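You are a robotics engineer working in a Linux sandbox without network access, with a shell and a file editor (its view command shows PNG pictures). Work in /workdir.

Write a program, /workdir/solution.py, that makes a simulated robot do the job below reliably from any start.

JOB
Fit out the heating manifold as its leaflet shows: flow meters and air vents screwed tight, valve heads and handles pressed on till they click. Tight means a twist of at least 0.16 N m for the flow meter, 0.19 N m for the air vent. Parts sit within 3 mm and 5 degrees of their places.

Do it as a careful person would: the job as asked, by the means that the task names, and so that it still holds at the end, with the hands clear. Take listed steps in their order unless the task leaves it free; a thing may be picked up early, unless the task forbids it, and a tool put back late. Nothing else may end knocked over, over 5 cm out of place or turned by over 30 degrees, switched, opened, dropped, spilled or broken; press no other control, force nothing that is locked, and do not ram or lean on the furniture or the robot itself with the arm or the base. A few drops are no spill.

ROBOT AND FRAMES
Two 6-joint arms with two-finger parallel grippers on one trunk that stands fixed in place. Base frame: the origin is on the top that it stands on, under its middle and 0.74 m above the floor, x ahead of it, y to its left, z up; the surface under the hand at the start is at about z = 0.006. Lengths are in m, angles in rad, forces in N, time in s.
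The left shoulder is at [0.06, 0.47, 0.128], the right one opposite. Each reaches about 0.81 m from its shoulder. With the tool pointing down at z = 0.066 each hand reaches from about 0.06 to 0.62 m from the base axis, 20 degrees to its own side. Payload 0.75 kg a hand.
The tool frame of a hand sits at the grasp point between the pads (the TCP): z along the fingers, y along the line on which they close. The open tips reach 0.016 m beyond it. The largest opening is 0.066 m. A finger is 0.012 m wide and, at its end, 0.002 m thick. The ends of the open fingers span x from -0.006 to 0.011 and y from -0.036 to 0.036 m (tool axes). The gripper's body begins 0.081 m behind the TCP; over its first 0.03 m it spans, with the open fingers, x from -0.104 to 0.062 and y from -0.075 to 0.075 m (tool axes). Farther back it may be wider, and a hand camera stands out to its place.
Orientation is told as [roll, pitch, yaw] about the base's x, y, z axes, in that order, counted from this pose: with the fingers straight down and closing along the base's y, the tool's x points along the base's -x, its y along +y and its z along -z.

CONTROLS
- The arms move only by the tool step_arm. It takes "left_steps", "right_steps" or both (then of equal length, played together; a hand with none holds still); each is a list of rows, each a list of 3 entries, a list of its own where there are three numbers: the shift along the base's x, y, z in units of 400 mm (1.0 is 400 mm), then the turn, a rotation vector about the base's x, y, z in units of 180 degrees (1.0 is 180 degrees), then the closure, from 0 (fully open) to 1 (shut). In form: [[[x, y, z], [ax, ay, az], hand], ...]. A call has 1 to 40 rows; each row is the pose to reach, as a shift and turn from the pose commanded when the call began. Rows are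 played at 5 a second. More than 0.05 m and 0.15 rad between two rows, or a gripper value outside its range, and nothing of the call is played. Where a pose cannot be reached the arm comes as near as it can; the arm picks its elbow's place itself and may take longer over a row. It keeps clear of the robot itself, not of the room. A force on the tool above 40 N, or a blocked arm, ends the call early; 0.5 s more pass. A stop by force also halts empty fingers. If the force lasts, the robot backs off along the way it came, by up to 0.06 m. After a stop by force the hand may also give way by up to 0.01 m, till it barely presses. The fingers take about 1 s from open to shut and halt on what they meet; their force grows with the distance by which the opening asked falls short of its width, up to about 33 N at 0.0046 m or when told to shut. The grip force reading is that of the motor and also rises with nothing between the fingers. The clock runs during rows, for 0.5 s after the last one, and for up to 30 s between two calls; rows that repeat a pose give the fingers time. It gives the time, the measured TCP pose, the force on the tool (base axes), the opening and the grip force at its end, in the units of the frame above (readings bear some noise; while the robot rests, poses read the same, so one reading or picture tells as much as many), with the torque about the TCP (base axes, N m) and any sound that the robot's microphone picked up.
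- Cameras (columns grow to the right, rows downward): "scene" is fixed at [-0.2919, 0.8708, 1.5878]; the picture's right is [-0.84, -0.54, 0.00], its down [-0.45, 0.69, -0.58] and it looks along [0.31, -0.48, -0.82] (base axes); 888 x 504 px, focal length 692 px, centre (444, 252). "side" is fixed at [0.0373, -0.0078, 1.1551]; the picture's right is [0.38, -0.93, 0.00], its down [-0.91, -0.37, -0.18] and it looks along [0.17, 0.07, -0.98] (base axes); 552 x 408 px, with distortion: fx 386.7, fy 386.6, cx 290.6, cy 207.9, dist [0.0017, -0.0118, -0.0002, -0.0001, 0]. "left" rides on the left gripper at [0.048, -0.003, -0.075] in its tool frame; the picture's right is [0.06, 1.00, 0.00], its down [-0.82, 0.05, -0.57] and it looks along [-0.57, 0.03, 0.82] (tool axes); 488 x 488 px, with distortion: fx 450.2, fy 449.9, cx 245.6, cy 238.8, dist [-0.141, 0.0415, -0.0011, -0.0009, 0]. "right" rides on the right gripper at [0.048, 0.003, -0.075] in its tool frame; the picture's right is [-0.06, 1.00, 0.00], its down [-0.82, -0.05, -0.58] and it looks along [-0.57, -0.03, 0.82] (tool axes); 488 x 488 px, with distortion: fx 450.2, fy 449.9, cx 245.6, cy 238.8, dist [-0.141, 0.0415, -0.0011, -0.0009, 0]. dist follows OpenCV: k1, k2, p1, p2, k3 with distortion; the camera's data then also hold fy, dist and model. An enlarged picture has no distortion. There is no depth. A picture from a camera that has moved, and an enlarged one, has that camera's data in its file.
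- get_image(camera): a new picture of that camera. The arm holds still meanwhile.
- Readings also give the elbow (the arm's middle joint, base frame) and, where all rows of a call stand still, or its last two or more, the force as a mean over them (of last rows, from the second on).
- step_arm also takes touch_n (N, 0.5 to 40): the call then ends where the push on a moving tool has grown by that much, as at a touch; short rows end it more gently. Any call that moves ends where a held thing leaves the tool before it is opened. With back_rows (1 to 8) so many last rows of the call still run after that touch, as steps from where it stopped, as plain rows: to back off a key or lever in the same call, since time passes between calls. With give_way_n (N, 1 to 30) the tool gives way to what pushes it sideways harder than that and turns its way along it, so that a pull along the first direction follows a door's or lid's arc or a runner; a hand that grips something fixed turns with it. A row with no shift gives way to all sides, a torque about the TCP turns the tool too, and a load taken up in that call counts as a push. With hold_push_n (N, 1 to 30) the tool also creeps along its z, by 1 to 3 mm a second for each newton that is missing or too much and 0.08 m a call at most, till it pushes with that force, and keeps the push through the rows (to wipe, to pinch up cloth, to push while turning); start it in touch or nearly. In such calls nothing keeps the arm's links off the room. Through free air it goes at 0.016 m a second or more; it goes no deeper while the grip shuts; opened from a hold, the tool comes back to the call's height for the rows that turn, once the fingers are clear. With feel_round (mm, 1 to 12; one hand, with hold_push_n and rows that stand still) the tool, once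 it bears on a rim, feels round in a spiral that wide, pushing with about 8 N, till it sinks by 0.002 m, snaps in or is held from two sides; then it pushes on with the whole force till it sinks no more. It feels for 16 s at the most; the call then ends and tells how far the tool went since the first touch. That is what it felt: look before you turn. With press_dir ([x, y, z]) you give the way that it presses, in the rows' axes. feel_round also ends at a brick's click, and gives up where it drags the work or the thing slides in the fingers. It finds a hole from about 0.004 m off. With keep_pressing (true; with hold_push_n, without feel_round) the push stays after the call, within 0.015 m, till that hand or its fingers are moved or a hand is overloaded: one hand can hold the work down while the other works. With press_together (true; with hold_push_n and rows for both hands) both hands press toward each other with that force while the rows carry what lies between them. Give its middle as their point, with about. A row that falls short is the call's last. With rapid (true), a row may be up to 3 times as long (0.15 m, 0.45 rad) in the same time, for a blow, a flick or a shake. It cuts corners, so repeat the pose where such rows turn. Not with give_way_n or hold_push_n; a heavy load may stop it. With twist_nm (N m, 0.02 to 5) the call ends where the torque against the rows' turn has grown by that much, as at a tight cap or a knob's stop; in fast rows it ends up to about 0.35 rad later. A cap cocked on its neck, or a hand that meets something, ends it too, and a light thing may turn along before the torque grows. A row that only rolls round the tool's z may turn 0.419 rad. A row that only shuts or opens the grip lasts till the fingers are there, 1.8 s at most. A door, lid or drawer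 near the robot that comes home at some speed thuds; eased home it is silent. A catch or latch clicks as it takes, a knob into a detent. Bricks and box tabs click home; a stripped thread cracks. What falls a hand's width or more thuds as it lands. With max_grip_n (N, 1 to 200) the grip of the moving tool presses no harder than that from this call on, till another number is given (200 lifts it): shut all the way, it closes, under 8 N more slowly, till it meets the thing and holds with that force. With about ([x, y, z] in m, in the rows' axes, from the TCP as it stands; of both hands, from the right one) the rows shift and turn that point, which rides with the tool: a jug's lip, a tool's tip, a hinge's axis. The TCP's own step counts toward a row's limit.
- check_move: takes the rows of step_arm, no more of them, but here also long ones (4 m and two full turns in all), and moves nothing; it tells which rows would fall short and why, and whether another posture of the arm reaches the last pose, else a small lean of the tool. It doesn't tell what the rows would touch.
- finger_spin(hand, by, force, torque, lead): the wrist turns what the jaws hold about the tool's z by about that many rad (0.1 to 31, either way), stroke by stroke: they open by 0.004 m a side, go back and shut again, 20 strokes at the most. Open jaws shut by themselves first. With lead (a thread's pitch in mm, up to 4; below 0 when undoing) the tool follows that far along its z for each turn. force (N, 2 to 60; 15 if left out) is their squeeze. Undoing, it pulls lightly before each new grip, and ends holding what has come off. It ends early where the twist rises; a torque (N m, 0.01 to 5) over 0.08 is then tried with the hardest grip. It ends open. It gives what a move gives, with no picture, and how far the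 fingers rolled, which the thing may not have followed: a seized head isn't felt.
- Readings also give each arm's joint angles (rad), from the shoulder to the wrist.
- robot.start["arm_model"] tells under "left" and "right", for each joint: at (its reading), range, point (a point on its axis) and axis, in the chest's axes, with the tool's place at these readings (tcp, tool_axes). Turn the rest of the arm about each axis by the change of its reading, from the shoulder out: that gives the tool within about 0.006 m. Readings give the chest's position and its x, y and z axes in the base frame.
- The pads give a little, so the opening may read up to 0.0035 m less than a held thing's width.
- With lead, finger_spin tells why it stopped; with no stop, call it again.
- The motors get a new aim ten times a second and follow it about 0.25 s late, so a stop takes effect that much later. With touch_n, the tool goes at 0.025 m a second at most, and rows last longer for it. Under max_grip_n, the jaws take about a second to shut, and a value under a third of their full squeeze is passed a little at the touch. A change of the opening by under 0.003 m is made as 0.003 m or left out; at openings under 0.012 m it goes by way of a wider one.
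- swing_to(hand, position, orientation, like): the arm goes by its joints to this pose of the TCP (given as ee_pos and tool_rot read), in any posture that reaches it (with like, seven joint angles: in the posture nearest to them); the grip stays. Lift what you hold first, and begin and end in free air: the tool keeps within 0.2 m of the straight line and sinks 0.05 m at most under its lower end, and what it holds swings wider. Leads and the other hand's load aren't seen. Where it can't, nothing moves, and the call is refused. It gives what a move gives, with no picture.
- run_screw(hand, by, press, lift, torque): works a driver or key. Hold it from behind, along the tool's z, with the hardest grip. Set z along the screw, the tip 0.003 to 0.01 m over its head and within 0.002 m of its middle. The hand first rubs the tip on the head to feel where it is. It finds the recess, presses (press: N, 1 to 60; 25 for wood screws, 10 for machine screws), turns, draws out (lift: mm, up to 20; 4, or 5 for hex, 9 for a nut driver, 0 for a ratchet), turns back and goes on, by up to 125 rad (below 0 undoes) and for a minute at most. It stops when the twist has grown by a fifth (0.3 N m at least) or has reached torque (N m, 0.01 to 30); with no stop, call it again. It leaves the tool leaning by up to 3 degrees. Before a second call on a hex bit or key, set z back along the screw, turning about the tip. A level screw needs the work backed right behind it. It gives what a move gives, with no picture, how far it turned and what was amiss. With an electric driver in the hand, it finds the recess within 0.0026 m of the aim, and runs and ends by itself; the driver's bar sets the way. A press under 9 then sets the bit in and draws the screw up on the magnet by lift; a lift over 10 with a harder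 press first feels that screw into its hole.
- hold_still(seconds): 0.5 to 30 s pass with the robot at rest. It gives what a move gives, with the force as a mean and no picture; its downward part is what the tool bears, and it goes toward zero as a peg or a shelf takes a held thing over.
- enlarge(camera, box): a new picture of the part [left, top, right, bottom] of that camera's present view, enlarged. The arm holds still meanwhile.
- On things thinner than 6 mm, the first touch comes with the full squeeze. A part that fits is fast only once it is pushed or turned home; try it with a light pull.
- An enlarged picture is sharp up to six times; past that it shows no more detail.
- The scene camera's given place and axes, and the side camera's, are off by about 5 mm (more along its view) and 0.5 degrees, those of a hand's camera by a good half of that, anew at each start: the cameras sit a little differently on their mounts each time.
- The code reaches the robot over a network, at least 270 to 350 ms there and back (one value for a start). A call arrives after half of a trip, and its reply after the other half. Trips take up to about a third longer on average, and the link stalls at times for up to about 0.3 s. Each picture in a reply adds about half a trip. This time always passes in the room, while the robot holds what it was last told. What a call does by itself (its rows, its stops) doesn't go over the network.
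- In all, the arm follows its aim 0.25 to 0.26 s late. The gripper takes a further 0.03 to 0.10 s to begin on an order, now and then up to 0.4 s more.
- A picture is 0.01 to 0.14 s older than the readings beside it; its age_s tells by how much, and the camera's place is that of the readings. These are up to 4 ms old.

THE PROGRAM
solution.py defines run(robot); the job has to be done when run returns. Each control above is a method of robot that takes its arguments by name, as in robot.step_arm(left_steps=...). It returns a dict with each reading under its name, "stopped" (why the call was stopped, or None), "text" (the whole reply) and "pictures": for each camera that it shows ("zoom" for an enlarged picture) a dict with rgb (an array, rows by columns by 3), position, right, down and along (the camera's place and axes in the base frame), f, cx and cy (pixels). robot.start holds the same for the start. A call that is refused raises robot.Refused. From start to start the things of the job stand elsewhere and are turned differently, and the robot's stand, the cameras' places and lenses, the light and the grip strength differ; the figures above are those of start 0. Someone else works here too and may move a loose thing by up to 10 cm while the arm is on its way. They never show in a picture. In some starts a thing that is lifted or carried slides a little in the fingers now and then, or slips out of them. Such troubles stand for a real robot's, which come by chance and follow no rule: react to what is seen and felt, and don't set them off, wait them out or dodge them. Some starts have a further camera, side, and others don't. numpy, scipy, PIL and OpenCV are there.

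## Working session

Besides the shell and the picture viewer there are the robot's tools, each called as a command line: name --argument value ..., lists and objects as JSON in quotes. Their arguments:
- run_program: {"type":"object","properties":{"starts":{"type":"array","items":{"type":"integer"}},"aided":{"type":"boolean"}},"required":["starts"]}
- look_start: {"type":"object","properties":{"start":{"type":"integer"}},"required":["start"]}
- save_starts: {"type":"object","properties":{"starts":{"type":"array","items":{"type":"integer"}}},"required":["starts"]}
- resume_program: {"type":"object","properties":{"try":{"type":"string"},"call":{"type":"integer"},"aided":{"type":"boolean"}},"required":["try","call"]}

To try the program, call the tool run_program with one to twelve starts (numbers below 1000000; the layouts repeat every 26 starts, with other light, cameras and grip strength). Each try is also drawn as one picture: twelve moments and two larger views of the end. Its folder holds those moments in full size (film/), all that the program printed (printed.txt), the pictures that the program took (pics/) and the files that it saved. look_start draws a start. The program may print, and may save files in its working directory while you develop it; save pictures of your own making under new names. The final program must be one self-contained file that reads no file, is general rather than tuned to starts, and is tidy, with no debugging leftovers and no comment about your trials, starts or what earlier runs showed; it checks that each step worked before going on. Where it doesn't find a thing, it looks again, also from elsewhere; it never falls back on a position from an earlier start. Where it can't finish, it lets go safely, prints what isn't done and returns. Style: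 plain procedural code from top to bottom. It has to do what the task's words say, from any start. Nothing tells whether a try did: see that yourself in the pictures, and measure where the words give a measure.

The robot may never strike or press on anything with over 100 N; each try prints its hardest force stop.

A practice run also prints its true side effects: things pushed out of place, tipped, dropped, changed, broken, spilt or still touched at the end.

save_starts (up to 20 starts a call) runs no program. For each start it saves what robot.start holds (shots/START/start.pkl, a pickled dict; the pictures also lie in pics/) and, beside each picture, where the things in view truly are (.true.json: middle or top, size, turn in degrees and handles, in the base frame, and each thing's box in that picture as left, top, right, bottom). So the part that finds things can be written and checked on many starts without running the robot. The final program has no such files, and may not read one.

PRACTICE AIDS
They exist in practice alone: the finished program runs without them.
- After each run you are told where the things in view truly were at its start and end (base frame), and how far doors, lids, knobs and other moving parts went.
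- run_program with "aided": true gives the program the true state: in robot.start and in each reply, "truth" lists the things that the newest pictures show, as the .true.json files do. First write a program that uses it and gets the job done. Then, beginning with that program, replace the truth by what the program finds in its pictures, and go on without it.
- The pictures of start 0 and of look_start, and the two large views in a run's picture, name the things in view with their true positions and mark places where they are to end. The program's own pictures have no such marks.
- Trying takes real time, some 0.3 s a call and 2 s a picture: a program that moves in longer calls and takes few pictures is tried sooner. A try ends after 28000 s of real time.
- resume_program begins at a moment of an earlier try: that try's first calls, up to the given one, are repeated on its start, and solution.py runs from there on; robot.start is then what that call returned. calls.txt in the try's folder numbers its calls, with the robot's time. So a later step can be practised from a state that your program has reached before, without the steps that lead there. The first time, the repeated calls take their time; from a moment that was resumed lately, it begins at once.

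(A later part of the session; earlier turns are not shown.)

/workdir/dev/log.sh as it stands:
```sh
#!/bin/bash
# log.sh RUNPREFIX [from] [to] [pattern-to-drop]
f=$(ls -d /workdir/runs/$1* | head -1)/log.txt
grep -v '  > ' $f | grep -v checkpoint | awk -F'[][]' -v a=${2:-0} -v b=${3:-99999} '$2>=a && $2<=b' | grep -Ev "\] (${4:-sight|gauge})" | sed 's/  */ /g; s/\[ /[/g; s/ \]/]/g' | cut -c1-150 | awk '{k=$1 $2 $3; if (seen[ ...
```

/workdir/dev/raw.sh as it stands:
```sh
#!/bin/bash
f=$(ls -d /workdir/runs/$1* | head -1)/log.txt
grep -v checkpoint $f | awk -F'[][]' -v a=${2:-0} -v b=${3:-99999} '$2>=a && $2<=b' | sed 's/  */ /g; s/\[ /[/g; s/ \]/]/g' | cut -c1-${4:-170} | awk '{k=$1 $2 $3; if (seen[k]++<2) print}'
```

```bash
cd /workdir && cat dev/spy.py | head -20; python3 dev/spy.py 046_start3001 760 876 6; dev/raw.sh 046_start3001 783 866 200 | grep -v "hold_still\|get_image"
```

```text
import sys,glob; exec(open('/workdir/dev/lib.py').read())
run=glob.glob(f'/workdir/runs/{sys.argv[1]}*')[0]; a,b=(int(sys.argv[2]),int(sys.argv[3])) if len(sys.argv)>3 else (0,1e9)
fs=[f for f in sorted(glob.glob(run+'/spy/*g')) if a<=int(os.path.basename(f)[:4])<=b]
cols=int(sys.argv[4]) if len(sys.argv)>4 else 4
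sheet([cv2.imread(f) for f in fs],cols,'/workdir/tmp/a.png',1600//cols if cols>2 else 700)
[783] > step_arm {'left_steps': 2, 'touch_n': 10} p=[-45.3 25.2 138.4] F=[0.4, -1.1, 1.6] T=[0.0, 0.03, -0.02] w=0.0385 ff=32.8 
[784] > step_arm {'left_steps': 1} p=[-44.8 25.4 136.7] F=[0.4, -1.9, 1.4] T=[0.07, -0.03, 0.06] w=0.0385 ff=33.0 
[784] above [0.2 -0.5 17.1]
[785] > step_arm {'left_steps': 1} p=[-44.7 25.2 134.2] F=[-0.8, -0.5, 1.2] T=[0.05, 0.01, -0.03] w=0.0385 ff=33.8 
[786] > step_arm {'left_steps': 13, 'touch_n': 4} p=[-44.9 24.6 124.] F=[0.4, -1.9, -0.6] T=[-0.16, -0.06, -0.01] w=0.0386 ff=34.0 STOPPED stopped in row 10 (left hand): the force on the tool changed 
[787] > swing_to {'hand': 'left'} p=[-44.7 24.7 124.4] F=[-0.7, 0.7, 0.6] T=[0.06, -0.09, 0.05] w=0.0385 ff=32.8 
[787] touch [0.3 -1.2 4.7]
[789] in hand 0.65 100 d [0.2 -0.1 -0.] [0. 7.2 -0.1] at [-44.9 23.9 116.2] [0.4 -6.7]
[790] > step_arm {'left_steps': 3, 'hold_push_n': 5, 'feel_round': 4, 'press_dir': [0.006466140718743158, -0.004744826873655878, -0.9999678373038526]} p=[-44.5 23.9 118.7] F=[-10.9, 18.0, 11.1] T=[0.3
[791] > swing_to {'hand': 'left'} p=[-44.4 24. 119.] F=[-0.2, -0.3, -2.1] T=[-0.09, -0.04, 0.1] w=0.0388 ff=32.4 
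[791] felt [0.4 -2. -0.7]
[793] in hand 0.46 63 d [-15. -0.3 -14.5] [0. -32.9 0.3] at [-44.3 26.5 131.4] [1.5 28.4]
[794] > step_arm {'left_steps': 1} p=[-44.3 24.2 119.1] F=[-0.3, -1.3, -3.1] T=[-0.16, -0.15, -0.06] w=0.0386 ff=32.9 
[795] > step_arm {'left_steps': 9, 'touch_n': 10} p=[-45.1 26.1 142.5] F=[-0.4, -1.7, -4.7] T=[-0.02, -0.01, 0.01] w=0.0385 ff=32.8 
[796] > step_arm {'left_steps': 8} p=[-53.6 25.5 151.4] F=[-5.6, 1.7, -3.2] T=[-0.22, 0.04, 0.04] w=0.0385 ff=33.6 
[798] in hand 0.5 486 d [14.8 0.4 13.9] [-0.2 22.9 -0.1] at [-53.4 28.6 144.5] [-0.1 -22.1]
[798] to seat [-0.045 0.025] 1.91 [0.93 0.33 1.63 0.43 0.88 -0.75]
[799] > step_arm {'left_steps': 2} p=[-52.6 25.3 150.2] F=[3.4, -5.3, -0.9] T=[0.04, 0.03, 0.01] w=0.0385 ff=32.4 
[800] > step_arm {'left_steps': 6, 'touch_n': 10} p=[-46.6 24. 139.3] F=[4.2, -6.0, -1.6] T=[0.04, 0.04, -0.04] w=0.0385 ff=33.1 
[802] in hand 0.48 359 d [0.1 -0.1 -0.2] [-0.2 -1.8 0.2] at [-46.8 24.6 131.9] [-0.4 1.6]
[803] > step_arm {'left_steps': 1} p=[-47.7 26.2 137.] F=[-4.0, 4.5, -1.6] T=[-0.02, -0.04, 0.05] w=0.0385 ff=32.8 
[804] > step_arm {'left_steps': 1, 'touch_n': 10} p=[-46.3 26.5 134.4] F=[-4.0, 3.7, -0.5] T=[-0.08, -0.04, -0.02] w=0.0385 ff=32.8 
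[805] > step_arm {'left_steps': 1} p=[-44.6 24.8 135.6] F=[-4.2, 4.7, -1.8] T=[-0.05, -0.02, 0.01] w=0.0385 ff=32.5 
[805] above [0.3 0.5 16.5]
[806] > step_arm {'left_steps': 1} p=[-44.8 25. 133.] F=[-2.2, 1.4, 0.7] T=[-0.01, 0.01, 0.02] w=0.0385 ff=32.6 
[807] > step_arm {'left_steps': 13, 'touch_n': 4} p=[-44.7 21.8 124.8] F=[-0.4, -1.6, -0.2] T=[-0.14, 0.01, -0.03] w=0.0385 ff=32.5 STOPPED stopped in row 9 (left hand): the force on the tool changed 
[808] > swing_to {'hand': 'left'} p=[-44.8 21.8 124.8] F=[-2.0, 2.7, -1.0] T=[0.04, -0.02, 0.09] w=0.0385 ff=32.8 
[808] touch [0.2 -2.5 5.7]
[810] in hand 0.59 133 d [1.4 0.2 -0.3] [0.2 10.4 -0.5] at [-44.7 23.5 116.6] [0.2 -10.4]
[811] > step_arm {'left_steps': 3, 'hold_push_n': 5, 'feel_round': 4, 'press_dir': [0.006466140718743158, -0.004744826873655878, -0.9999678373038526]} p=[-44.9 18.4 121.] F=[-0.5, -1.3, -0.8] T=[-0.07
[812] > swing_to {'hand': 'left'} p=[-45. 18.4 121.1] F=[-1.2, 1.1, -1.7] T=[0.0, 0.0, 0.1] w=0.0388 ff=33.3 
[812] felt [0.1 -4.9 1.2]
[814] in hand 0.58 103 d [-0.2 -0. 11.8] [-0.1 -6.5 0.2] at [-45.4 11.1 104.9] [-0.1 -3.1]
[815] > step_arm {'left_steps': 1} p=[-45.1 18.5 121.3] F=[-3.2, 0.4, -6.3] T=[-0.18, -0.06, 0.05] w=0.0388 ff=32.7 
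[816] > step_arm {'left_steps': 9, 'touch_n': 10} p=[-45.2 18.7 145.6] F=[-0.1, -0.7, -3.6] T=[-0.04, -0.05, 0.02] w=0.0388 ff=32.8 
[817] > step_arm {'left_steps': 2} p=[-44.5 31.5 172.6] F=[3.6, -5.4, -1.4] T=[0.04, 0.03, -0.08] w=0.0388 ff=33.1 
[819] in hand 0.66 348 d [-1.3 0. -10.4] [-0. 9.3 -0.1] at [-43.9 31. 164.2] [-0. -9.5]
[819] to seat [-0.045 0.025] 1.72 [0.82 0.2 1.93 1.25 0.63 -1.53]
[820] > step_arm {'left_steps': 2} p=[-44.6 31.6 170.5] F=[-0.1, -0.5, 1.0] T=[0.01, 0.0, 0.09] w=0.0388 ff=33.0 
[821] > step_arm {'left_steps': 7, 'touch_n': 10} p=[-46.1 26.3 143.8] F=[0.6, -1.5, 0.7] T=[0.04, 0.04, 0.01] w=0.0388 ff=32.9 
[823] in hand 0.61 145 d [0.6 0. -0.7] [-0.1 3.4 0.] at [-45.9 25.2 135.2] [-0.4 -3.4]
[824] > step_arm {'left_steps': 1} p=[-46.4 25.6 143.2] F=[0.7, -0.1, 0.9] T=[0.09, 0.01, 0.03] w=0.0388 ff=33.0 
[825] > step_arm {'left_steps': 2, 'touch_n': 10} p=[-45.9 25.6 137.7] F=[0.3, -1.1, 1.5] T=[0.09, 0.04, 0.03] w=0.0388 ff=32.6 
[826] > step_arm {'left_steps': 1} p=[-45.1 26.6 136.1] F=[0.3, -0.5, 0.7] T=[0.06, -0.06, 0.04] w=0.0388 ff=32.6 
[826] above [0. -0.1 16.5]
[827] > step_arm {'left_steps': 1} p=[-44.7 26.9 133.] F=[-1.1, -0.3, 1.0] T=[0.05, -0.03, 0.03] w=0.0388 ff=32.9 
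[828] > step_arm {'left_steps': 13, 'touch_n': 4} p=[-44.5 27. 125.] F=[0.5, -0.2, -0.4] T=[-0.02, 0.05, -0.09] w=0.0386 ff=33.5 STOPPED stopped in row 8 (left hand): the force on the tool changed by 
[829] > swing_to {'hand': 'left'} p=[-44.5 27. 124.9] F=[2.1, -0.3, -0.1] T=[0.01, 0.07, -0.07] w=0.0386 ff=32.9 
[829] touch [0.6 0.3 5.3]
[831] in hand 0.0 0 d [0. 0. 0.] [0. 0. 0.] at [-44.4 25.3 116.8] [0.1 0.1]
[832] > step_arm {'left_steps': 3, 'hold_push_n': 5, 'feel_round': 4, 'press_dir': [0.006466140718743158, -0.004744826873655878, -0.9999678373038526]} p=[-45.2 28.4 119.1] F=[0.6, -1.3, -1.0] T=[0.05,
[833] > swing_to {'hand': 'left'} p=[-45.2 28.5 119.3] F=[0.6, -1.9, -1.3] T=[-0.01, -0.07, 0.18] w=0.0386 ff=32.9 
[833] felt [0.1 1.5 -0.2]
[835] in hand 0.0 0 d [0. -0. 0.] [-0. -0. 0.] at [-45. 26.5 111.2] [-1. 2.4]
[835] rests [-0. 1.5 -0.3] [-1. 2.4]
[836] > step_arm {'left_steps': 1} p=[-46. 28.9 118.2] F=[-2.1, 0.6, -1.0] T=[-0.05, -0.04, -0.04] w=0.0505 ff=0.0 
[837] > step_arm {'left_steps': 8} p=[-46.1 64.4 132.9] F=[3.7, -4.3, -2.7] T=[0.03, -0.02, 0.08] w=0.0505 ff=0.0 
[838] > step_arm {'left_steps': 1} p=[-45.2 65.1 133.9] F=[4.7, -7.9, 0.5] T=[-0.24, -0.2, -0.06] w=0.0344 ff=25.7 
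[839] > step_arm {'left_steps': 26} p=[-41.4 27.9 191.7] F=[-0.4, -0.3, -0.1] T=[-0.05, -0.04, 0.05] w=0.0342 ff=19.5 {'heard': 'pop'} 
[841] on seat 0.02 372 [-0.5 -4.6 27.9] [6.8 -6.8 0.]
[842] > step_arm {'left_steps': 1} p=[-41.5 28.4 191.] F=[-0.3, 0.3, -0.7] T=[-0.06, 0.03, 0.02] w=0.034 ff=31.9 
[843] > step_arm {'left_steps': 7} p=[-40.1 25.9 166.5] F=[1.8, -2.9, 1.8] T=[0.07, -0.01, 0.0] w=0.034 ff=32.8 
[844] > step_arm {'left_steps': 1} p=[-43.4 24.4 165.9] F=[3.7, -5.6, 0.6] T=[0.01, -0.05, 0.04] w=0.034 ff=32.3 
[845] > step_arm {'left_steps': 1} p=[-43.9 23.7 164.7] F=[3.6, -6.8, 1.1] T=[0.05, 0.03, 0.08] w=0.034 ff=32.2 
[846] > step_arm {'left_steps': 9, 'touch_n': 3} p=[-44.7 23.4 153.6] F=[4.4, -5.9, 4.3] T=[0.08, 0.09, -0.02] w=0.034 ff=31.9 STOPPED stopped in row 7 (left hand): the force on the tool changed by as
[847] > swing_to {'hand': 'left'} p=[-44.8 23.5 153.6] F=[1.0, -1.3, 0.9] T=[-0.06, 0.01, 0.03] w=0.034 ff=31.8 
[847] top [-1.8 -1.5 2.6]
[848] > step_arm {'left_steps': 2} p=[-45.2 23.6 153.] F=[2.6, -5.0, 9.6] T=[0.19, 0.07, 0.07] w=0.034 ff=32.9 
[848] pressed 7 [-0.4 0.1 -0.5] [0. 0.] [2.6, -5.0, 9.6] ['pop']
[849] > step_arm {'left_steps': 2} p=[-45.9 24.3 152.1] F=[-1.4, 2.0, 8.8] T=[0.09, 0.02, 0.01] w=0.034 ff=32.3 
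[849] pressed 11 [-1.2 0.9 -1.5] [0.3 -0.1] [-1.4, 2.0, 8.8] ['pop']
[850] > step_arm {'left_steps': 2} p=[-46. 24.3 152.] F=[-2.2, 3.4, 7.4] T=[0.06, 0.01, 0.07] w=0.034 ff=32.4 
[850] pressed 11 [-1.3 0.9 -1.6] [1.1 -0.7] [-2.2, 3.4, 7.4] ['pop']
[851] > step_arm {'left_steps': 2} p=[-46.4 24.5 151.6] F=[-4.4, 8.9, 7.4] T=[0.07, -0.01, 0.0] w=0.034 ff=32.6 
[851] pressed 11 [-1.7 1.2 -1.9] [2. -1.3] [-4.4, 8.9, 7.4] ['pop']
[852] > step_arm {'left_steps': 2} p=[-46. 23.8 151.5] F=[-5.2, 8.4, 6.7] T=[0.1, 0.0, 0.06] w=0.034 ff=32.2 
[852] pressed 11 [-1.4 0.5 -2.] [3.2 -2.2] [-5.2, 8.4, 6.7] ['pop']
[853] > step_arm {'left_steps': 2} p=[-45.9 23.3 151.5] F=[-3.0, 5.5, 11.6] T=[0.29, 0.11, 0.01] w=0.034 ff=32.4 
[853] pressed 14 [-1.2 -0. -2.1] [4.2 -2.5] [-3.0, 5.5, 11.6] ['pop']
[854] > step_arm {'left_steps': 2} p=[-45.8 23.2 151.4] F=[-5.0, 7.8, 12.0] T=[0.28, 0.03, 0.06] w=0.034 ff=32.6 
[854] pressed 14 [-1.1 -0.1 -2.2] [5. -2.5] [-5.0, 7.8, 12.0] ['pop']
[855] > step_arm {'left_steps': 2} p=[-45.4 22.8 151.5] F=[-4.7, 8.4, 11.5] T=[0.23, 0.0, 0.07] w=0.034 ff=32.7 
[855] pressed 14 [-0.7 -0.5 -2.1] [5.8 -2.4] [-4.7, 8.4, 11.5] ['pop']
[856] > step_arm {'left_steps': 2} p=[-44.8 22.7 151.1] F=[-3.9, 3.8, 14.6] T=[0.22, 0.06, 0.02] w=0.034 ff=32.3 
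[856] pressed 17 [-0.1 -0.6 -2.5] [6.2 -2.1] [-3.9, 3.8, 14.6] ['pop']
[857] > step_arm {'left_steps': 2} p=[-44.7 22.7 150.7] F=[-2.1, 2.6, 18.5] T=[0.37, -0.02, 0.02] w=0.034 ff=33.2 
[857] pressed 20 [-0. -0.6 -2.9] [6.3 -1.7] [-2.1, 2.6, 18.5] ['pop']
[858] > step_arm {'left_steps': 2} p=[-44.4 23.4 146.9] F=[-0.6, 1.4, 19.2] T=[0.27, 0.07, 0.0] w=0.034 ff=32.0 {'heard': 'snap'} 
[858] pressed 23 [0.2 0.3 -6.6] [6.3 -1.3] [-0.6, 1.4, 19.2] ['pop', 'snap']
[859] > step_arm {'left_steps': 2} p=[-44.6 23.8 147.3] F=[5.3, -6.4, 1.5] T=[0.12, 0.03, -0.03] w=0.034 ff=32.5 
[860] > step_arm {'left_steps': 8} p=[-47.6 25.2 186.2] F=[-0.3, 0.6, -3.8] T=[-0.04, -0.07, 0.01] w=0.0339 ff=32.3 
[861] > step_arm {'left_steps': 1} p=[-47.5 24.9 186.6] F=[1.4, -2.8, -2.1] T=[0.07, -0.03, 0.07] w=0.0342 ff=20.6 
[863] on seat 0.05 409 [3.4 3. 24.6] [-6.7 6.9 -0.]
[863] after press True
[863] SEAT valve head fast
[863] choose valve head [-12. 295. 19.] [-0.48 0.88 0.02] left 0.04 [0.785 1. 0.003 0.002] pick 1.5 seat 1.79 total 3.3 35
[864] > step_arm {'left_steps': 24} p=[-35.8 331.3 60.9] F=[-4.1, -1.5, -0.2] T=[0.02, -0.04, 0.04] w=0.0342 ff=20.3 
[865] > step_arm {'left_steps': 1} p=[-34.3 332.3 60.7] F=[-2.3, -0.2, -2.7] T=[-0.05, -0.04, -0.05] w=0.0561 ff=0.1 
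```

View /workdir/tmp/a.png

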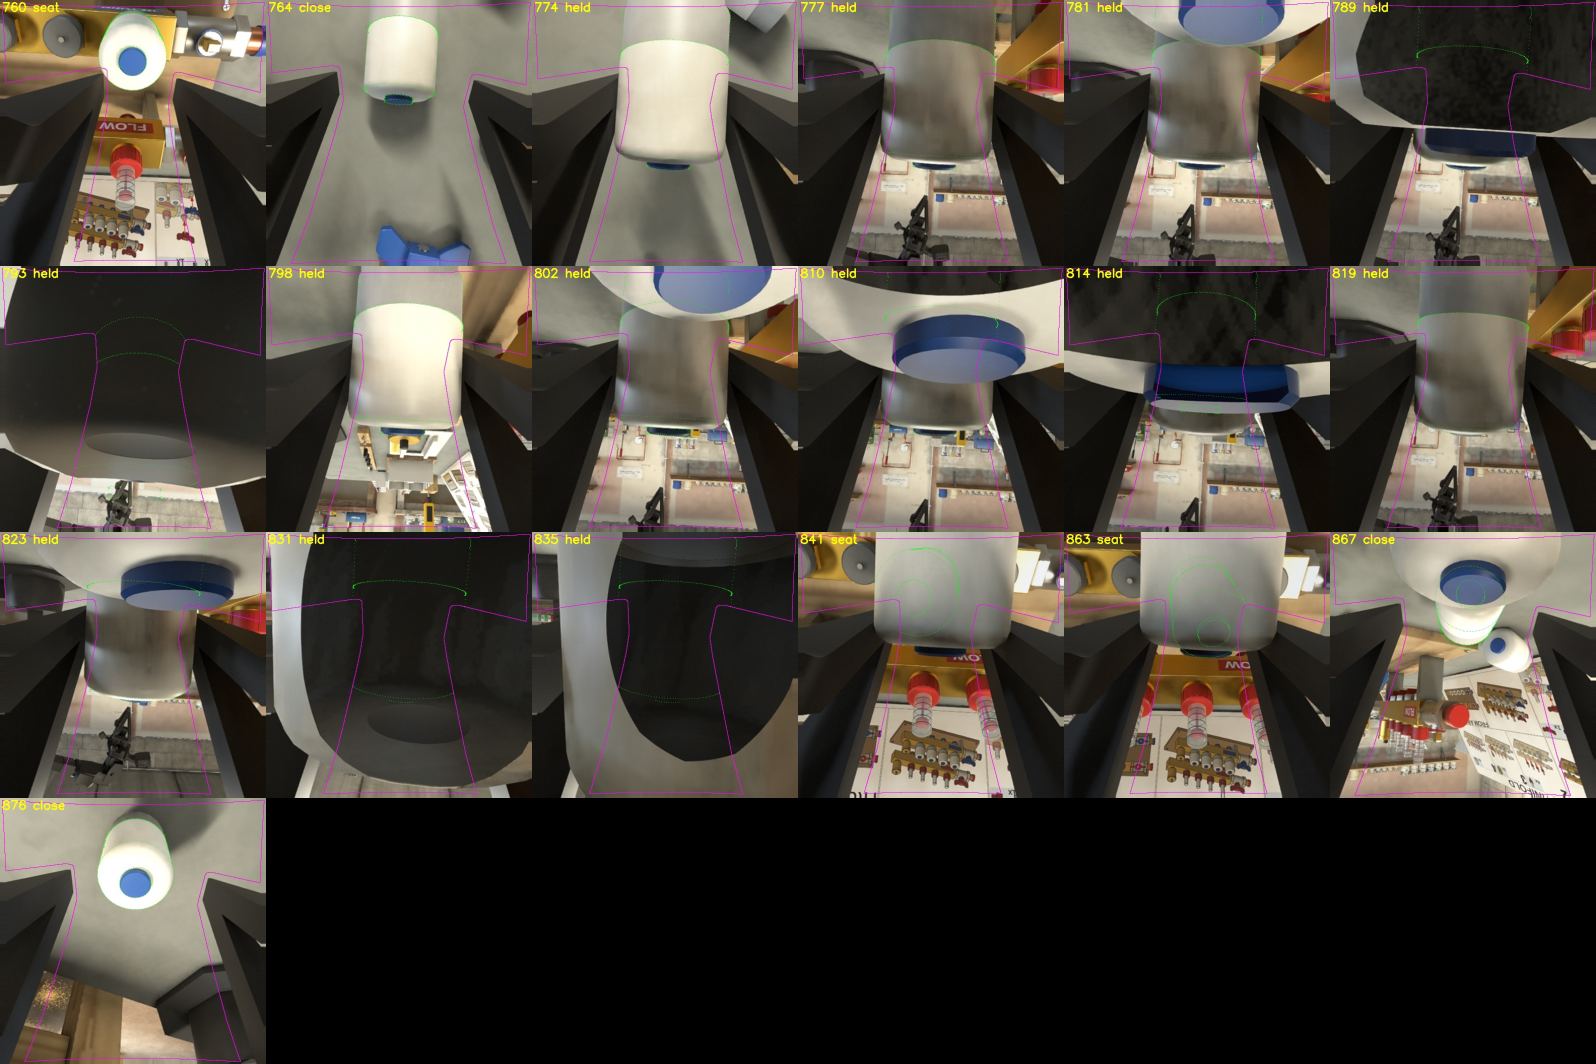

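```bash
cd /workdir && dev/raw.sh 046_start3004 372 397 170; echo; dev/log.sh 046_start3006 60 230 'sight|gauge|pressed|early|found'; echo; dev/log.sh 046_start3006 660 842 'sight|gauge|pressed|early|found'
```

```text
[372] > step_arm {'left_steps': 7} p=[45.9 24.5 138.9] F=[6.0, -6.6, 0.4] T=[0.0, 0.08, 0.08] w=0.0249 ff=14.5 
[372] twist 10.4 0.081 0.004 False [45.9 24.5 138.9] 0.0249
[373] > step_arm {'left_steps': 1} p=[46.4 24.7 138.8] F=[4.0, -5.8, 1.1] T=[0.09, 0.0, 0.0] w=0.0339 ff=0.1 
[374] > step_arm {'left_steps': 14} p=[44.7 22.6 142.5] F=[5.8, -7.5, 1.5] T=[0.0, -0.05, -0.05] w=0.0339 ff=0.0 
[375] > step_arm {'left_steps': 1} p=[42.9 25. 136.1] F=[1.7, -2.8, 2.4] T=[0.0, 0.02, 0.07] w=0.0339 ff=0.1 
[376] > step_arm {'left_steps': 1} p=[42.9 25.8 137.4] F=[-7.4, 8.8, -3.2] T=[-0.08, -0.06, 0.07] w=0.0339 ff=0.1 
[377] > step_arm {'left_steps': 1} p=[46.6 24. 138.5] F=[2.2, -4.5, 2.2] T=[0.03, 0.01, 0.09] w=0.0339 ff=0.0 
[378] > step_arm {'left_steps': 1} p=[44. 26.9 133.6] F=[2.3, -4.2, -1.0] T=[-0.02, -0.08, -0.07] w=0.0339 ff=0.0 
[379] > step_arm {'left_steps': 1, 'max_grip_n': 14} p=[44.6 27.5 133.6] F=[1.9, -2.9, 0.8] T=[0.05, -0.13, 0.05] w=0.0249 ff=14.8 
[380] > step_arm {'left_steps': 7} p=[46. 23.7 133.3] F=[3.8, -6.9, -0.7] T=[-0.22, -0.04, 0.08] w=0.0249 ff=14.1 
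[380] twist 13.0 0.084 0.006 False [46. 23.7 133.3] 0.0249
[381] > step_arm {'left_steps': 7} p=[43.1 25.8 133.] F=[6.5, -9.7, 1.8] T=[-0.21, 0.11, 0.11] w=0.0249 ff=14.8 
[381] twist 15.6 0.113 0.035 False [43.1 25.8 133.] 0.0249
[382] > step_arm {'left_steps': 1, 'max_grip_n': 200} p=[43.1 25.8 133.] F=[3.5, -5.6, -0.1] T=[-0.11, 0.1, 0.03] w=0.0246 ff=29.0 
[383] > step_arm {'left_steps': 1} p=[42.3 26. 133.3] F=[-5.4, 5.7, -2.0] T=[0.02, -0.04, 0.04] w=0.0333 ff=0.1 
[384] > step_arm {'left_steps': 13} p=[54.8 58.4 139.1] F=[-5.5, 8.3, -1.9] T=[0.0, 0.06, 0.04] w=0.0336 ff=0.1 STOPPED stopped in row 8 (left hand): the force on the too
[385] > swing_to {'hand': 'left'} p=[53.5 60. 139.3] F=[-1.3, 1.3, -1.1] T=[-0.09, -0.02, -0.03] w=0.0336 ff=0.2 
[386] > step_arm {'left_steps': 3} p=[54. 57.4 139.3] F=[-3.9, 4.7, -0.6] T=[-0.08, -0.05, 0.03] w=0.0336 ff=0.6 STOPPED stopped in row 3 (left hand): the force on the to
[387] > swing_to {'hand': 'left'} p=[53.7 57.2 139.3] F=[-3.7, 10.2, 1.2] T=[-0.27, -0.21, -0.33] w=0.0333 ff=0.1 
[388] > step_arm {'left_steps': 3} p=[53.5 57.6 139.4] F=[0.1, 0.0, 0.8] T=[-0.1, 0.0, 0.01] w=0.0336 ff=0.0 STOPPED stopped in row 3 (left hand): the force on the tool p
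[389] > swing_to {'hand': 'left'} p=[52.9 57. 139.2] F=[-10.6, 25.8, 1.4] T=[-0.66, -0.37, -0.62] w=0.0327 ff=0.1 
[390] > step_arm {'left_steps': 2} p=[53. 57.4 139.4] F=[0.3, 0.3, 1.0] T=[-0.2, 0.0, -0.11] w=0.0336 ff=0.0 STOPPED stopped in row 2 (left hand): the force on the tool p
[391] > swing_to {'hand': 'left'} p=[52.4 56.9 139.2] F=[-15.3, 30.4, -0.2] T=[-0.75, -0.34, -0.52] w=0.0327 ff=0.1 
[392] > step_arm {'left_steps': 2} p=[52.5 57.5 139.3] F=[-1.8, 2.1, -1.0] T=[-0.02, 0.0, -0.07] w=0.0336 ff=0.3 STOPPED stopped in row 2 (left hand): the force on the to
[393] > swing_to {'hand': 'left'} p=[52.2 56.8 139.1] F=[-17.0, 33.1, 1.4] T=[-0.87, -0.36, -0.61] w=0.0327 ff=0.0 
[394] > step_arm {'left_steps': 1, 'max_grip_n': 200} p=[54.9 57.8 139.3] F=[-4.4, 20.7, 8.3] T=[-0.96, -1.0, -1.62] w=0.015 ff=30.3 
[395] > step_arm {'left_steps': 1, 'max_grip_n': 200} p=[62.5 64. 139.4] F=[-3.1, 20.5, 7.7] T=[-0.59, -0.05, -0.83] w=0.0366 ff=0.0 
[396] > step_arm {'left_steps': 10} p=[65.3 61.6 138.7] F=[-4.9, 32.1, -5.0] T=[-0.52, -0.2, -1.6] w=0.0366 ff=0.0 
[396] SEAT flow meter loose
[397] > step_arm {'left_steps': 29} p=[45.1 27.9 180.8] F=[-1.1, 0.6, 1.0] T=[-0.03, -0.03, -0.09] w=0.0378 ff=0.1 

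[64] leaflet [0.176 0.01] 0.008
[64] unsure air vent [7. 31. 28.]
[70] later air vent [1. -123. 30.] 0
[70] later valve head [49. 248. 20.] 1.97
[70] later flow meter [91. -38. 15.] 0
[70] pinch air vent [1. -123. 30.] right 2.21 [2. -124. 38.] [0. 1. 0. 0.12 0. -0.99] 0.055 0.066
[73] close 0.61 255 2.59 14.9 [0.3 -0.4 -1.9] [-0.8 0.5 -0.4]
[78] at grasp [-0.4 0.4 -0.5]
[83] in hand 0.31 595 d [-13.1 -0.1 -5.8] [-10.4 -6. 0.3] at [14.1 -126.7 89.] [-27.8 -49.3]
[85] lost []
[89] later valve head [49. 248. 20.] 1.97
[89] later flow meter [91. -38. 15.] 0
[89] later air vent [7. 32. 27.] 0
[89] pinch flow meter [91. -38. 15.] right 2.61 [92. -40. 23.] [0. -1. -0. -0.12 0. -0.99] 0.033 0.04
[94] close 0.5 301 1.67 13.0 [1.3 1.1 0.2] [0.7 1.1 2.4]
[102] at grasp [1. 3.3 4.6]
[107] in hand 0.62 492 d [-2.4 -0. -0.9] [3.2 -5. 0.4] at [103.6 -50. 74.3] [-48.1 28.7]
[108] lay by [-160. -200. 13.] [1. -0. 0.] 5.56
[110] in hand 0.65 489 d [0.5 0.1 -0.] [-1.5 2.5 -0.9] at [-159.6 -200.1 58.9] [57.2 0.6]
[116] laid [0.9 1.3 0.3]
[118] later valve head [49. 248. 20.] 1.97
[118] later flow meter [131. 35. 14.] 0
[118] later air vent [7. 32. 27.] 0
[118] choose flow meter [131. 35. 14.] [0.91 0.42 0.] left 0.0266 [1.44 1. 0.003 0.01] pick 1.62 seat -9 total 2.33 2
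[123] close 0.76 257 1.75 11.5 [-0.1 -0.2 -1.] [0.3 -0.7 0.1]
[134] at grasp [-0.2 -2.1 0.]
[139] in hand 0.75 410 d [-1. 0.2 -0.2] [0. -0.7 0.1] at [127. 37.1 66.4] [52. 24.]
[140] lay by [-60. 280. 13.] [0.87 0.5 0.] 5.91
[142] in hand 0.77 410 d [-0. -0. 0.] [0. -0. 0.] at [-58.5 277.7 59.8] [49.7 28.6]
[148] laid [0.9 -1.2 -0.4]
[150] later valve head [49. 248. 20.] 1.97
[150] later air vent [7. 32. 27.] 0
[150] pinch air vent [7. 32. 27.] right 2.07 [5. 33. 38.] [0. 1. 0. 0.12 0. -0.99] 0.055 0.064
[155] close 0.42 311 2.61 17.7 [0.7 0.2 0.6] [0.7 -0.4 1.4]
[163] at grasp [0.1 1.5 -7.4]
[165] later valve head [49. 248. 20.] 1.97
[165] later air vent [7. 32. 28.] 0
[165] pinch air vent [7. 32. 28.] right 2.19 [6. 34. 42.] [0. -1. 0. 0.12 0. -0.99] 0.052 0.064
[168] close 0.57 223 2.68 13.7 [-0.5 -0.8 0.3] [-2.5 1.5 -2.8]
[183] at grasp [-2.5 1.5 -5.9]
[189] lost []
[201] later valve head [49. 248. 20.] 1.97
[201] later air vent [1. -186. 17.] 0
[201] pinch air vent [1. -186. 17.] right 2.79 [1. -188. 43.] [-1. 0. 0. 0. 0.12 -0.99] 0.043 0.056
[206] close 0.67 333 2.01 18.9 [0.4 0.2 -0.8] [0. -0.3 1.1]
[211] at grasp [0. -1.5 -0.2]
[216] in hand 0.41 477 d [-4.3 0.5 13.1] [0.6 -0. -0.2] at [-11.8 -173. 57.4] [57.2 3.1]
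[217] lay by [-140. -40. 16.] [0.87 0.5 0.] 5.88
[219] in hand 0.38 473 d [-10.1 0.3 15.8] [0.5 -0. -0.1] at [-145.6 -31.9 44.4] [49.6 28.7]
[225] laid [0.9 0.8 -0.1]
[227] choose flow meter [-59. 279. 13.] [0.86 0.51 0.] left 0.0266 [1.178 1. 0.003 0.008] pick 1.87 seat 1.77 total 3.63 70

[660] twist 17.6 0.124 0.024 True [44.8 -135.1 157.5] 0.0328
[661] twist 18.0 0.087 -0.013 True [44.8 -135. 157.4] 0.0328
[662] twist 18.4 0.096 -0.004 True [44.8 -135. 157.3] 0.0328
[663] twist 18.8 0.421 0.321 True [44.8 -135.1 157.2] 0.0328
[665] SEAT air vent fast
[665] pinch air vent [3. 22. 28.] right 2.0 [2. 24. 48.] [0. 1. 0. 0.12 0. -0.99] 0.051 0.064
[669] close 0.5 297 2.62 16.0 [0.9 0.2 0.] [-0. 0. 0.1]
[677] at grasp [1.4 1.2 -3.3]
[681] lost []
[685] pinch air vent [-1. 27. 29.] right 1.77 [5. 28. 47.] [0. 1. 0. 0.12 0. -0.99] 0.034 0.044
[689] close 0.67 252 2.19 13.9 [0.8 0.1 -0.] [0.3 -1.6 -0.5]
[697] at grasp [1.3 0.9 -2.1]
[698] tight lift 1.2 [5. 12. 5. -5. 12. 94.] 1.05
[706] lost []
[710] pinch air vent [4. 26. 28.] right 1.88 [4. 26. 45.] [0. 1. 0. 0.12 0. -0.99] 0.031 0.04
[714] close 0.67 257 2.38 14.2 [1.3 0.9 -0.3] [-0. -1.5 -2.1]
[719] at grasp [0.9 1.1 -1.7]
[720] tight lift 2.1 [3. 18. 5. -7. 18. 94.] 1.05
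[728] lost []
[732] pinch air vent [20. 33. 28.] right 1.9 [14. 33. 47.] [0. 1. 0. 0.3 0. -0.96] 0.031 0.04
[736] close 0.81 256 2.61 15.8 [0.1 -0.1 0.3] [0. 0.4 -0.2]
[741] at grasp [-1.5 -0.3 -2.6]
[742] tight lift 2.3 [-5. 18. 5. -25. 18. 93.] 1.05
[750] lost []
[757] look afresh
[797] look afresh
[835] unsure valve head [-101. 429. 20.]
[838] unsure valve head [39. 248. 26.]
[841] look afresh
```

```bash
cd /workdir && cat src/j_grips.py
```

```text
# ---------------------------------------------------------------- choosing grips

# The places where a part is gripped: its width there, how far above its middle that is, and the turn about its z
# from its x to the line on which the fingers close. The first is the one by which it is set on its seat.
HANDLE_SITES = [(0.016, -0.002, np.pi / 2), (0.056, 0.005, 0)]
SITES = {"flow meter": [(0.0266, -0.002, 0)], "air vent": [(0.032, 0.004, 0)], "valve head": [(0.04, 0.006, 0)],
         "red handle": HANDLE_SITES, "blue handle": HANDLE_SITES}
# By how much a part stands above its home before it is screwed or pressed.
PERCH = {"flow meter": 0.006, "air vent": 0.006, "valve head": 0.004, "red handle": 0.002, "blue handle": 0.002}
CIRCLE = np.arange(36) * np.pi / 18
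SLANTS = np.radians(np.arange(0, 151, 7.5))
GOOD_PLAN = 2.6


def opening_for(width, spare=0.016):
    return min(width + spare, OPEN)


def grip_pose(site, slant, flip, x=PAD_X, z=0.0):
    """The tool in the part's frame: slanted away from its top, holding the site at x, z of the pads."""
    return (frame(about(2, site[2]), site[1] * Z) @ frame(about(0, slant) @ DOWN @ about(2, (flip - 0.5) * np.pi))
            @ shift((-x, 0, -z)))


def turned_about_axis(kind, pose):
    """The poses in which the part looks the same."""
    if is_handle(kind):
        return pose @ frame(about(2, np.array([0, np.pi])))
    return axis_frame(pose[:3, 2], pose[:3, 3]) @ frame(about(2, CIRCLE))


def rate_paths(hand, paths, opening, solids, least=0.002):
    """For short paths of tool poses: how well the arm can follow each (below 0: not at all), and its joints."""
    merits, postures = np.full(len(paths), -1.0), np.zeros((*paths.shape[:2], 6))
    for bend in (1, -1):
        joints = joints_for(hand, paths, bend)
        able = np.nonzero(reachable(joints).all(1) & (np.abs(np.diff(joints, axis=1)).max((1, 2)) < 0.6))[0]
        if len(able):
            joints = joints[able]
            gaps = clearance(hand, joints.reshape(-1, 6), opening, solids, table=0.008, far=0.01)
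            gaps = gaps.reshape(len(able), -1).min(1)
            room = np.minimum(joints - JOINT_LOW, JOINT_HIGH - joints).min(1) / JOINT_ROOM
            merit = (np.where(gaps > least, 1 + 100 * gaps, -9) - 0.04 * np.abs(joints[:, 0, 3])
                     - np.maximum(0.6 - np.abs(joints[..., 4]).min(1), 0) - 0.4 * np.maximum(1 - room.min(1), 0))
            for pose in S.arms[hand].barred:
                merit -= 0.7 * (np.abs((paths[able] - pose) * [0.1, 0.1, 0.1, 1]).max((2, 3)).min(1) < 0.025)
            better = merit > merits[able]
            merits[able[better]], postures[able[better]] = merit[better], joints[better]
    return merits, postures


def pad_point(site, tool, ground):
    """Where on the pads (x, z) a part on the ground has to be held for the fingertips to keep off the ground."""
    tips = np.array([(x, side * opening_for(site[0]) / 2, FINGER[0, 0]) for x in FINGER[0, 1:3] for side in (-1, 1)])
    toward = unit(np.array([-0.7 * tool[2, 0], 0, 1 - 0.7 * tool[2, 2]]))
    depth = max((ground + 0.003 - carry(tool, tips)[:, 2].min()) / -(tool[2, :3] @ toward), 0.002)
    return tuple(np.round(PAD_X * X + np.ceil(depth / 0.002 - 0.3) * 0.002 * toward, 3)[[0, 2]])


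def approaches(tools):
    return np.stack([tools @ shift(-back * Z) for back in (0.055, 0.025, 0)], 1)


def ways_to_pick(hand, part, site, solids):
    """For each grip (site, slant, flip, x, z) that can be taken on the part, the best way to take it."""
    ground, twins, styles, tools = ground_under(part.pose[:3, 3]), turned_about_axis(part.kind, part.pose), [], []
    for slant, flip in product(SLANTS, (0, 1)):
        for tool in twins @ grip_pose(site, slant, flip):
            if tool[2, 2] < -0.45 and abs(tool[2, 1]) < 0.4:
                x, z = pad_point(site, tool, ground)
                if z < 0.0135:
                    styles.append((site, slant, flip, x, z))
                    tools.append(tool @ shift((PAD_X - x, 0, -z)))
    if not tools:
        return {}
    tools, depths = np.array(tools), np.array([style[4] for style in styles])
    width, opening = site[0], opening_for(site[0])
    merits, postures = rate_paths(hand, approaches(tools), opening, solids)
    merits = np.where(merits > 0, np.maximum(merits - 0.8 * np.abs(tools[:, 2, 1]) - 15 * depths, 0.01), -1)
    ranked = {styles[i][:3]: i for i in np.argsort(merits) if merits[i] > 0}
    return {styles[i]: Record(merit=merits[i], joints=postures[i], tool=tools[i], opening=opening, width=width)
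            for i in ranked.values()}


def pinches(part):
    """All tool poses from which the fingertips would get some hold of the part: pose, opening, width and worth."""
    middle, floor = part.pose[:3, 3], ground_under(part.pose[:3, 3]) + 0.003
    cloud, found = surface_of(placed(SHAPES[part.kind], part.pose)) - middle, []
    places = np.array(list(product(np.arange(-0.024, 0.025, 0.002), np.arange(-0.016, 0.015, 0.003))))
    for heading, lean in product(CIRCLE[:18], (0, -0.12, 0.12, -0.3, 0.3, -0.55, 0.55, -0.8, 0.8, -1, 1)):
        rot = pointing(middle, heading, lean)[:3, :3]
        local = cloud @ rot
        x, beyond = np.abs(local[:, 0] - places[:, :1]), local[:, 2] - places[:, 1:]
        inset = np.minimum(-beyond, 0.005 - 0.27 * beyond - x)
        sides = [[np.where(inset > least, side * local[:, 1], -1) for least in (-0.002, 0, 0.003)] for side in (-1, 1)]
        (left, right), touches = np.array(sides).max(-1), np.array(sides)[:, 2].argmax(-1)
        width, span = left[1] + right[1], left[0] + right[0]
        skew = length((local[touches[0]] - local[touches[1]])[:, ::2]) / np.maximum(width, 0.001)
        worth = (-150 * (width - left[2] - right[2]) - 0.5 * np.maximum(skew - 0.25, 0) - 15 * np.abs(places[:, 0])
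                 - 0.4 * abs(lean) - 10 * np.maximum(0.004 - places[:, 1], 0))
        tips = middle + np.column_stack([places[:, 0], (right[0] - left[0]) / 2, places[:, 1]]) @ rot.T
        usable = (worth > -0.8) & (width > 0.005) & (span < 0.06) & (tips[:, 2] - 0.007 * abs(lean) > floor)
        for i in np.nonzero(usable)[0]:
            for flip in (0, np.pi):
                tool = frame(rot @ about(2, flip), tips[i]) @ shift((-PAD_X, 0, -FINGER[0, 0]))
                found.append((tool, min(np.ceil(span[i] / 0.004 + 1.5) * 0.004, OPEN), width[i], worth[i]))
    return found


def way_to_pinch(part):
    """For a part that allows no side grip: the hand and the best way to get any hold of it, or None."""
    found, solids, ways = pinches(part), obstacles(part), []
    for hand, opening in product(HANDS, {pinch[1] for pinch in found}):
        tools, _, widths, worths = map(np.array, zip(*[pinch for pinch in found if pinch[1] == opening]))
        merits, postures = rate_paths(hand, approaches(tools), opening, solids, 0.0005)
        variety = 0.25 * min(part.failures, 2) * np.random.default_rng(part.failures).random(len(tools))
        merits = np.where(merits > 0, 1 + merits + worths + variety, -1)
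        best = merits.argmax()
        ways.append((hand, Record(merit=merits[best], joints=postures[best], tool=tools[best], opening=opening,
                                  width=widths[best])))
    return max((way for way in ways if way[1].merit > 0), key=lambda way: way[1].merit, default=None)


def rate_puts(hand, width, tools):
    """For each tool pose: how well a held part can be lowered to it and left there, and the joints on the way."""
    paths = np.stack([shift(0.045 * Z) @ tools, shift(0.02 * Z) @ tools, tools, tools @ shift(-0.04 * Z)], 1)
    return rate_paths(hand, paths, opening_for(width, 0.01), obstacles())


def next_seats(kind):
    """The empty seats that leave no gap between fitted parts, where the fingers would lack room."""
    row = [seat for seat in S.seats if seat.kind == kind]
    filled = {i for i, seat in enumerate(row) if seat.state != "empty"}
    return [seat for i, seat in enumerate(row) if i not in filled and (not filled or {i - 1, i + 1} & filled)]


def way_to_seat(hand, kind, grip):
    """The best way to set a part (grip: its pose in the tool frame) on one of the next seats, or None."""
    if grip[2, 2] > 0.05 or (abs(grip[1, 1]) < 0.97 if is_handle(kind) else abs(grip[1, 2]) > 0.2):
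        return None
    seats, poses = zip(*[(seat, pose) for seat in next_seats(kind) for pose in turned_about_axis(kind, seat.pose)])
    tools = shift(PERCH[kind] * Z) @ np.array(poses) @ invert(grip)
    merits, postures = rate_puts(hand, SITES[kind][0][0], tools)
    best = merits.argmax()
    merit = merits[best] - 0.6 * max(grip[2, 2] + 0.6, 0)
    return Record(merit=merit, joints=postures[best], tool=tools[best], seat=seats[best]) if merits[best] > 0 else None


def seat_merit(hand, kind, style):
    """How well a grip serves to set the part on a seat; remembered until the seats change."""
    key = (hand, kind, style, tuple(seat.state == "empty" for seat in S.seats))
    if key not in S.known_merits:
        way = way_to_seat(hand, kind, invert(grip_pose(*style)))
        S.known_merits[key] = way.merit if way else -9
    return S.known_merits[key]


def onward_merits(poses, site, slants, gain):
    """How well a part is taken from each pose on the bench; gain(hand, style) tells what a grip is good for."""
    best = np.zeros(len(poses))
    for hand, slant, flip in product(HANDS, slants, (0, 1)):
        style = (site, slant, flip, *pad_point(site, poses[0] @ grip_pose(site, slant, flip), 0))
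        if style[4] < 0.0135 and gain(hand, style) > 0:
            merits = rate_paths(hand, approaches(poses @ grip_pose(*style)), opening_for(site[0]), obstacles())[0]
            best = np.maximum(best, (merits > 0) * (merits + gain(hand, style)))
    best = best.reshape(-1, 12)
    return (0.8 * best + 0.1 * np.roll(best, 1, 1) + 0.1 * np.roll(best, -1, 1)).ravel()


def free_spots(kind):
    """Places spread over the bench where there is room for the part to lie."""
    spots = np.array(list(product(np.arange(-0.26, 0.13, 0.02), np.arange(-0.4, 0.45, 0.02), [LYING_HEIGHT[kind]])))
    size = length(part_balls(kind, np.eye(4))[:, :3]).max()
    room = np.min([distance_to(s, spots) for s in obstacles() + S.blocked], 0) - size
    worth, chosen = np.minimum(room, 0.025) - 0.05 * length(spots - [-0.14, 0, 0]), []
    for i in np.argsort(-worth):
        if room[i] > 0.008 and all(length(spots[i] - other) > 0.035 for other in chosen):
            chosen.append(spots[i])
    return np.array(chosen[:70])


def lay_bys(kind):
    """Poses in which a part may be left on the free bench, and how well it goes on to a seat from each."""
    def seating(hand, style):
        return seat_merit(hand, kind, style)

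    lying = np.array([frame(about(2, yaw) @ about(0, -np.pi / 2), spot)
                      for spot in free_spots(kind) for yaw in CIRCLE[::3]])
    if not is_handle(kind):
        return lying, onward_merits(lying, SITES[kind][0], SLANTS[5:12:2], seating)
    # A handle can be had by its flat sides only once it stands, and stood up only from a steep grip on its wing tips.
    standing = shift((0.013 - LYING_HEIGHT[kind]) * Z) @ lying @ spin(np.pi / 2 * X)
    merits = np.append(onward_merits(lying, HANDLE_SITES[1], SLANTS[5:7], lambda *_: 0.5),
                       onward_merits(standing, HANDLE_SITES[0], SLANTS[:3], seating))
    return np.concatenate([lying, standing]), merits


def way_to_lay_by(hand, kind, grip, width, places):
    """The best way to leave a held part on the bench so that it can be taken anew, or None."""
    poses, onward = places
    twins = turned_about_axis(kind, grip)
    tools = poses @ invert(twins[twins[:, 2, 1].argmax()])
    merits, postures = rate_puts(hand, width, tools)
    handy = 0.3 * (poses[:, 0, 3] <= 0) - 0.5 * length(tools[:, :3, 3])
    merits = np.where(merits > 0, merits + onward + handy, -1)
    best = merits.argmax()
    way = Record(merit=merits[best], joints=postures[best], tool=tools[best], pose=poses[best])
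    return way if way.merit > 0 else None


def way_to_set_down(hand):
    """For a held part that cannot be laid flat: the way to set it on the bench as low as may be, or None."""
    part, cloud, tools = S.arms[hand].held, load_balls(hand)[:, :3], []
    for spot, heading, tilt in product(free_spots(part.kind), CIRCLE[::4], (-0.8, -0.4, 0, 0.4, 0.8)):
        tool = pointing(np.zeros(3), heading, tilt)
        over_spot = (spot - carry(tool, part.grip[:3, 3])) * [1, 1, 0]
        tools.append(shift(over_spot - carry(tool, cloud)[:, 2].min() * Z) @ tool)
    merits, postures = rate_puts(hand, part.width, np.array(tools))
    best = np.where(merits > 0, merits + 4 - 60 * (np.array(tools) @ part.grip)[:, 2, 3], -9).argmax()
    return Record(joints=postures[best], tool=tools[best]) if merits[best] > 0 else None


def choose_pick(parts, direct):
    """Which of these parts (all of one kind) to take next, the hand and the way, or None.

    Best is a grip that also serves to set the part on a seat (if direct); else one with which it can be laid by.
    """
    kind = parts[0].kind
    picks = [(part, hand, style, way) for part, hand, site in product(parts, HANDS, SITES[kind])
             for style, way in ways_to_pick(hand, part, site, obstacles(part)).items()]
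    ease = np.array([way.merit - 0.3 * part.failures for part, _, _, way in picks])
    if not picks or ease.max() < 0.5:
        for part in sorted(parts, key=lambda part: part.failures):
            pinch = way_to_pinch(part)
            if pinch:
                note('pinch', kind, np.round(part.pose[:3, 3] * 1000), pinch[0], round(pinch[1].merit, 2), np.round(pinch[1].tool[:3, 3] * 1000), np.round(pinch[1].tool[:3, 1:3].T.ravel(), 2), round(pinch[1].width, 3), round(pinch[1].opening, 3))
                return (part, *pinch)
    if not picks:
        return None
    merits = ease + [seat_merit(hand, kind, style) if direct else -9 for _, hand, style, _ in picks]
    if merits.max() < GOOD_PLAN:
        places = lay_bys(kind)
        for i in np.argsort(-ease)[:40]:
            _, hand, style, way = picks[i]
            detour = way_to_lay_by(hand, kind, invert(grip_pose(*style)), way.width, places)
            if detour:
                merits[i] = max(merits[i], ease[i] + detour.merit - 5.2)
    part, hand, style, way = picks[merits.argmax()]
    note('choose', kind, np.round(part.pose[:3, 3] * 1000), np.round(part.pose[:3, 2], 2), hand, style[0][0], np.round(style[1:], 3), 'pick', round(way.merit, 2), 'seat', round(seat_merit(hand, kind, style), 2), 'total', round(max(merits), 2), len(picks))
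    return part, hand, way
```

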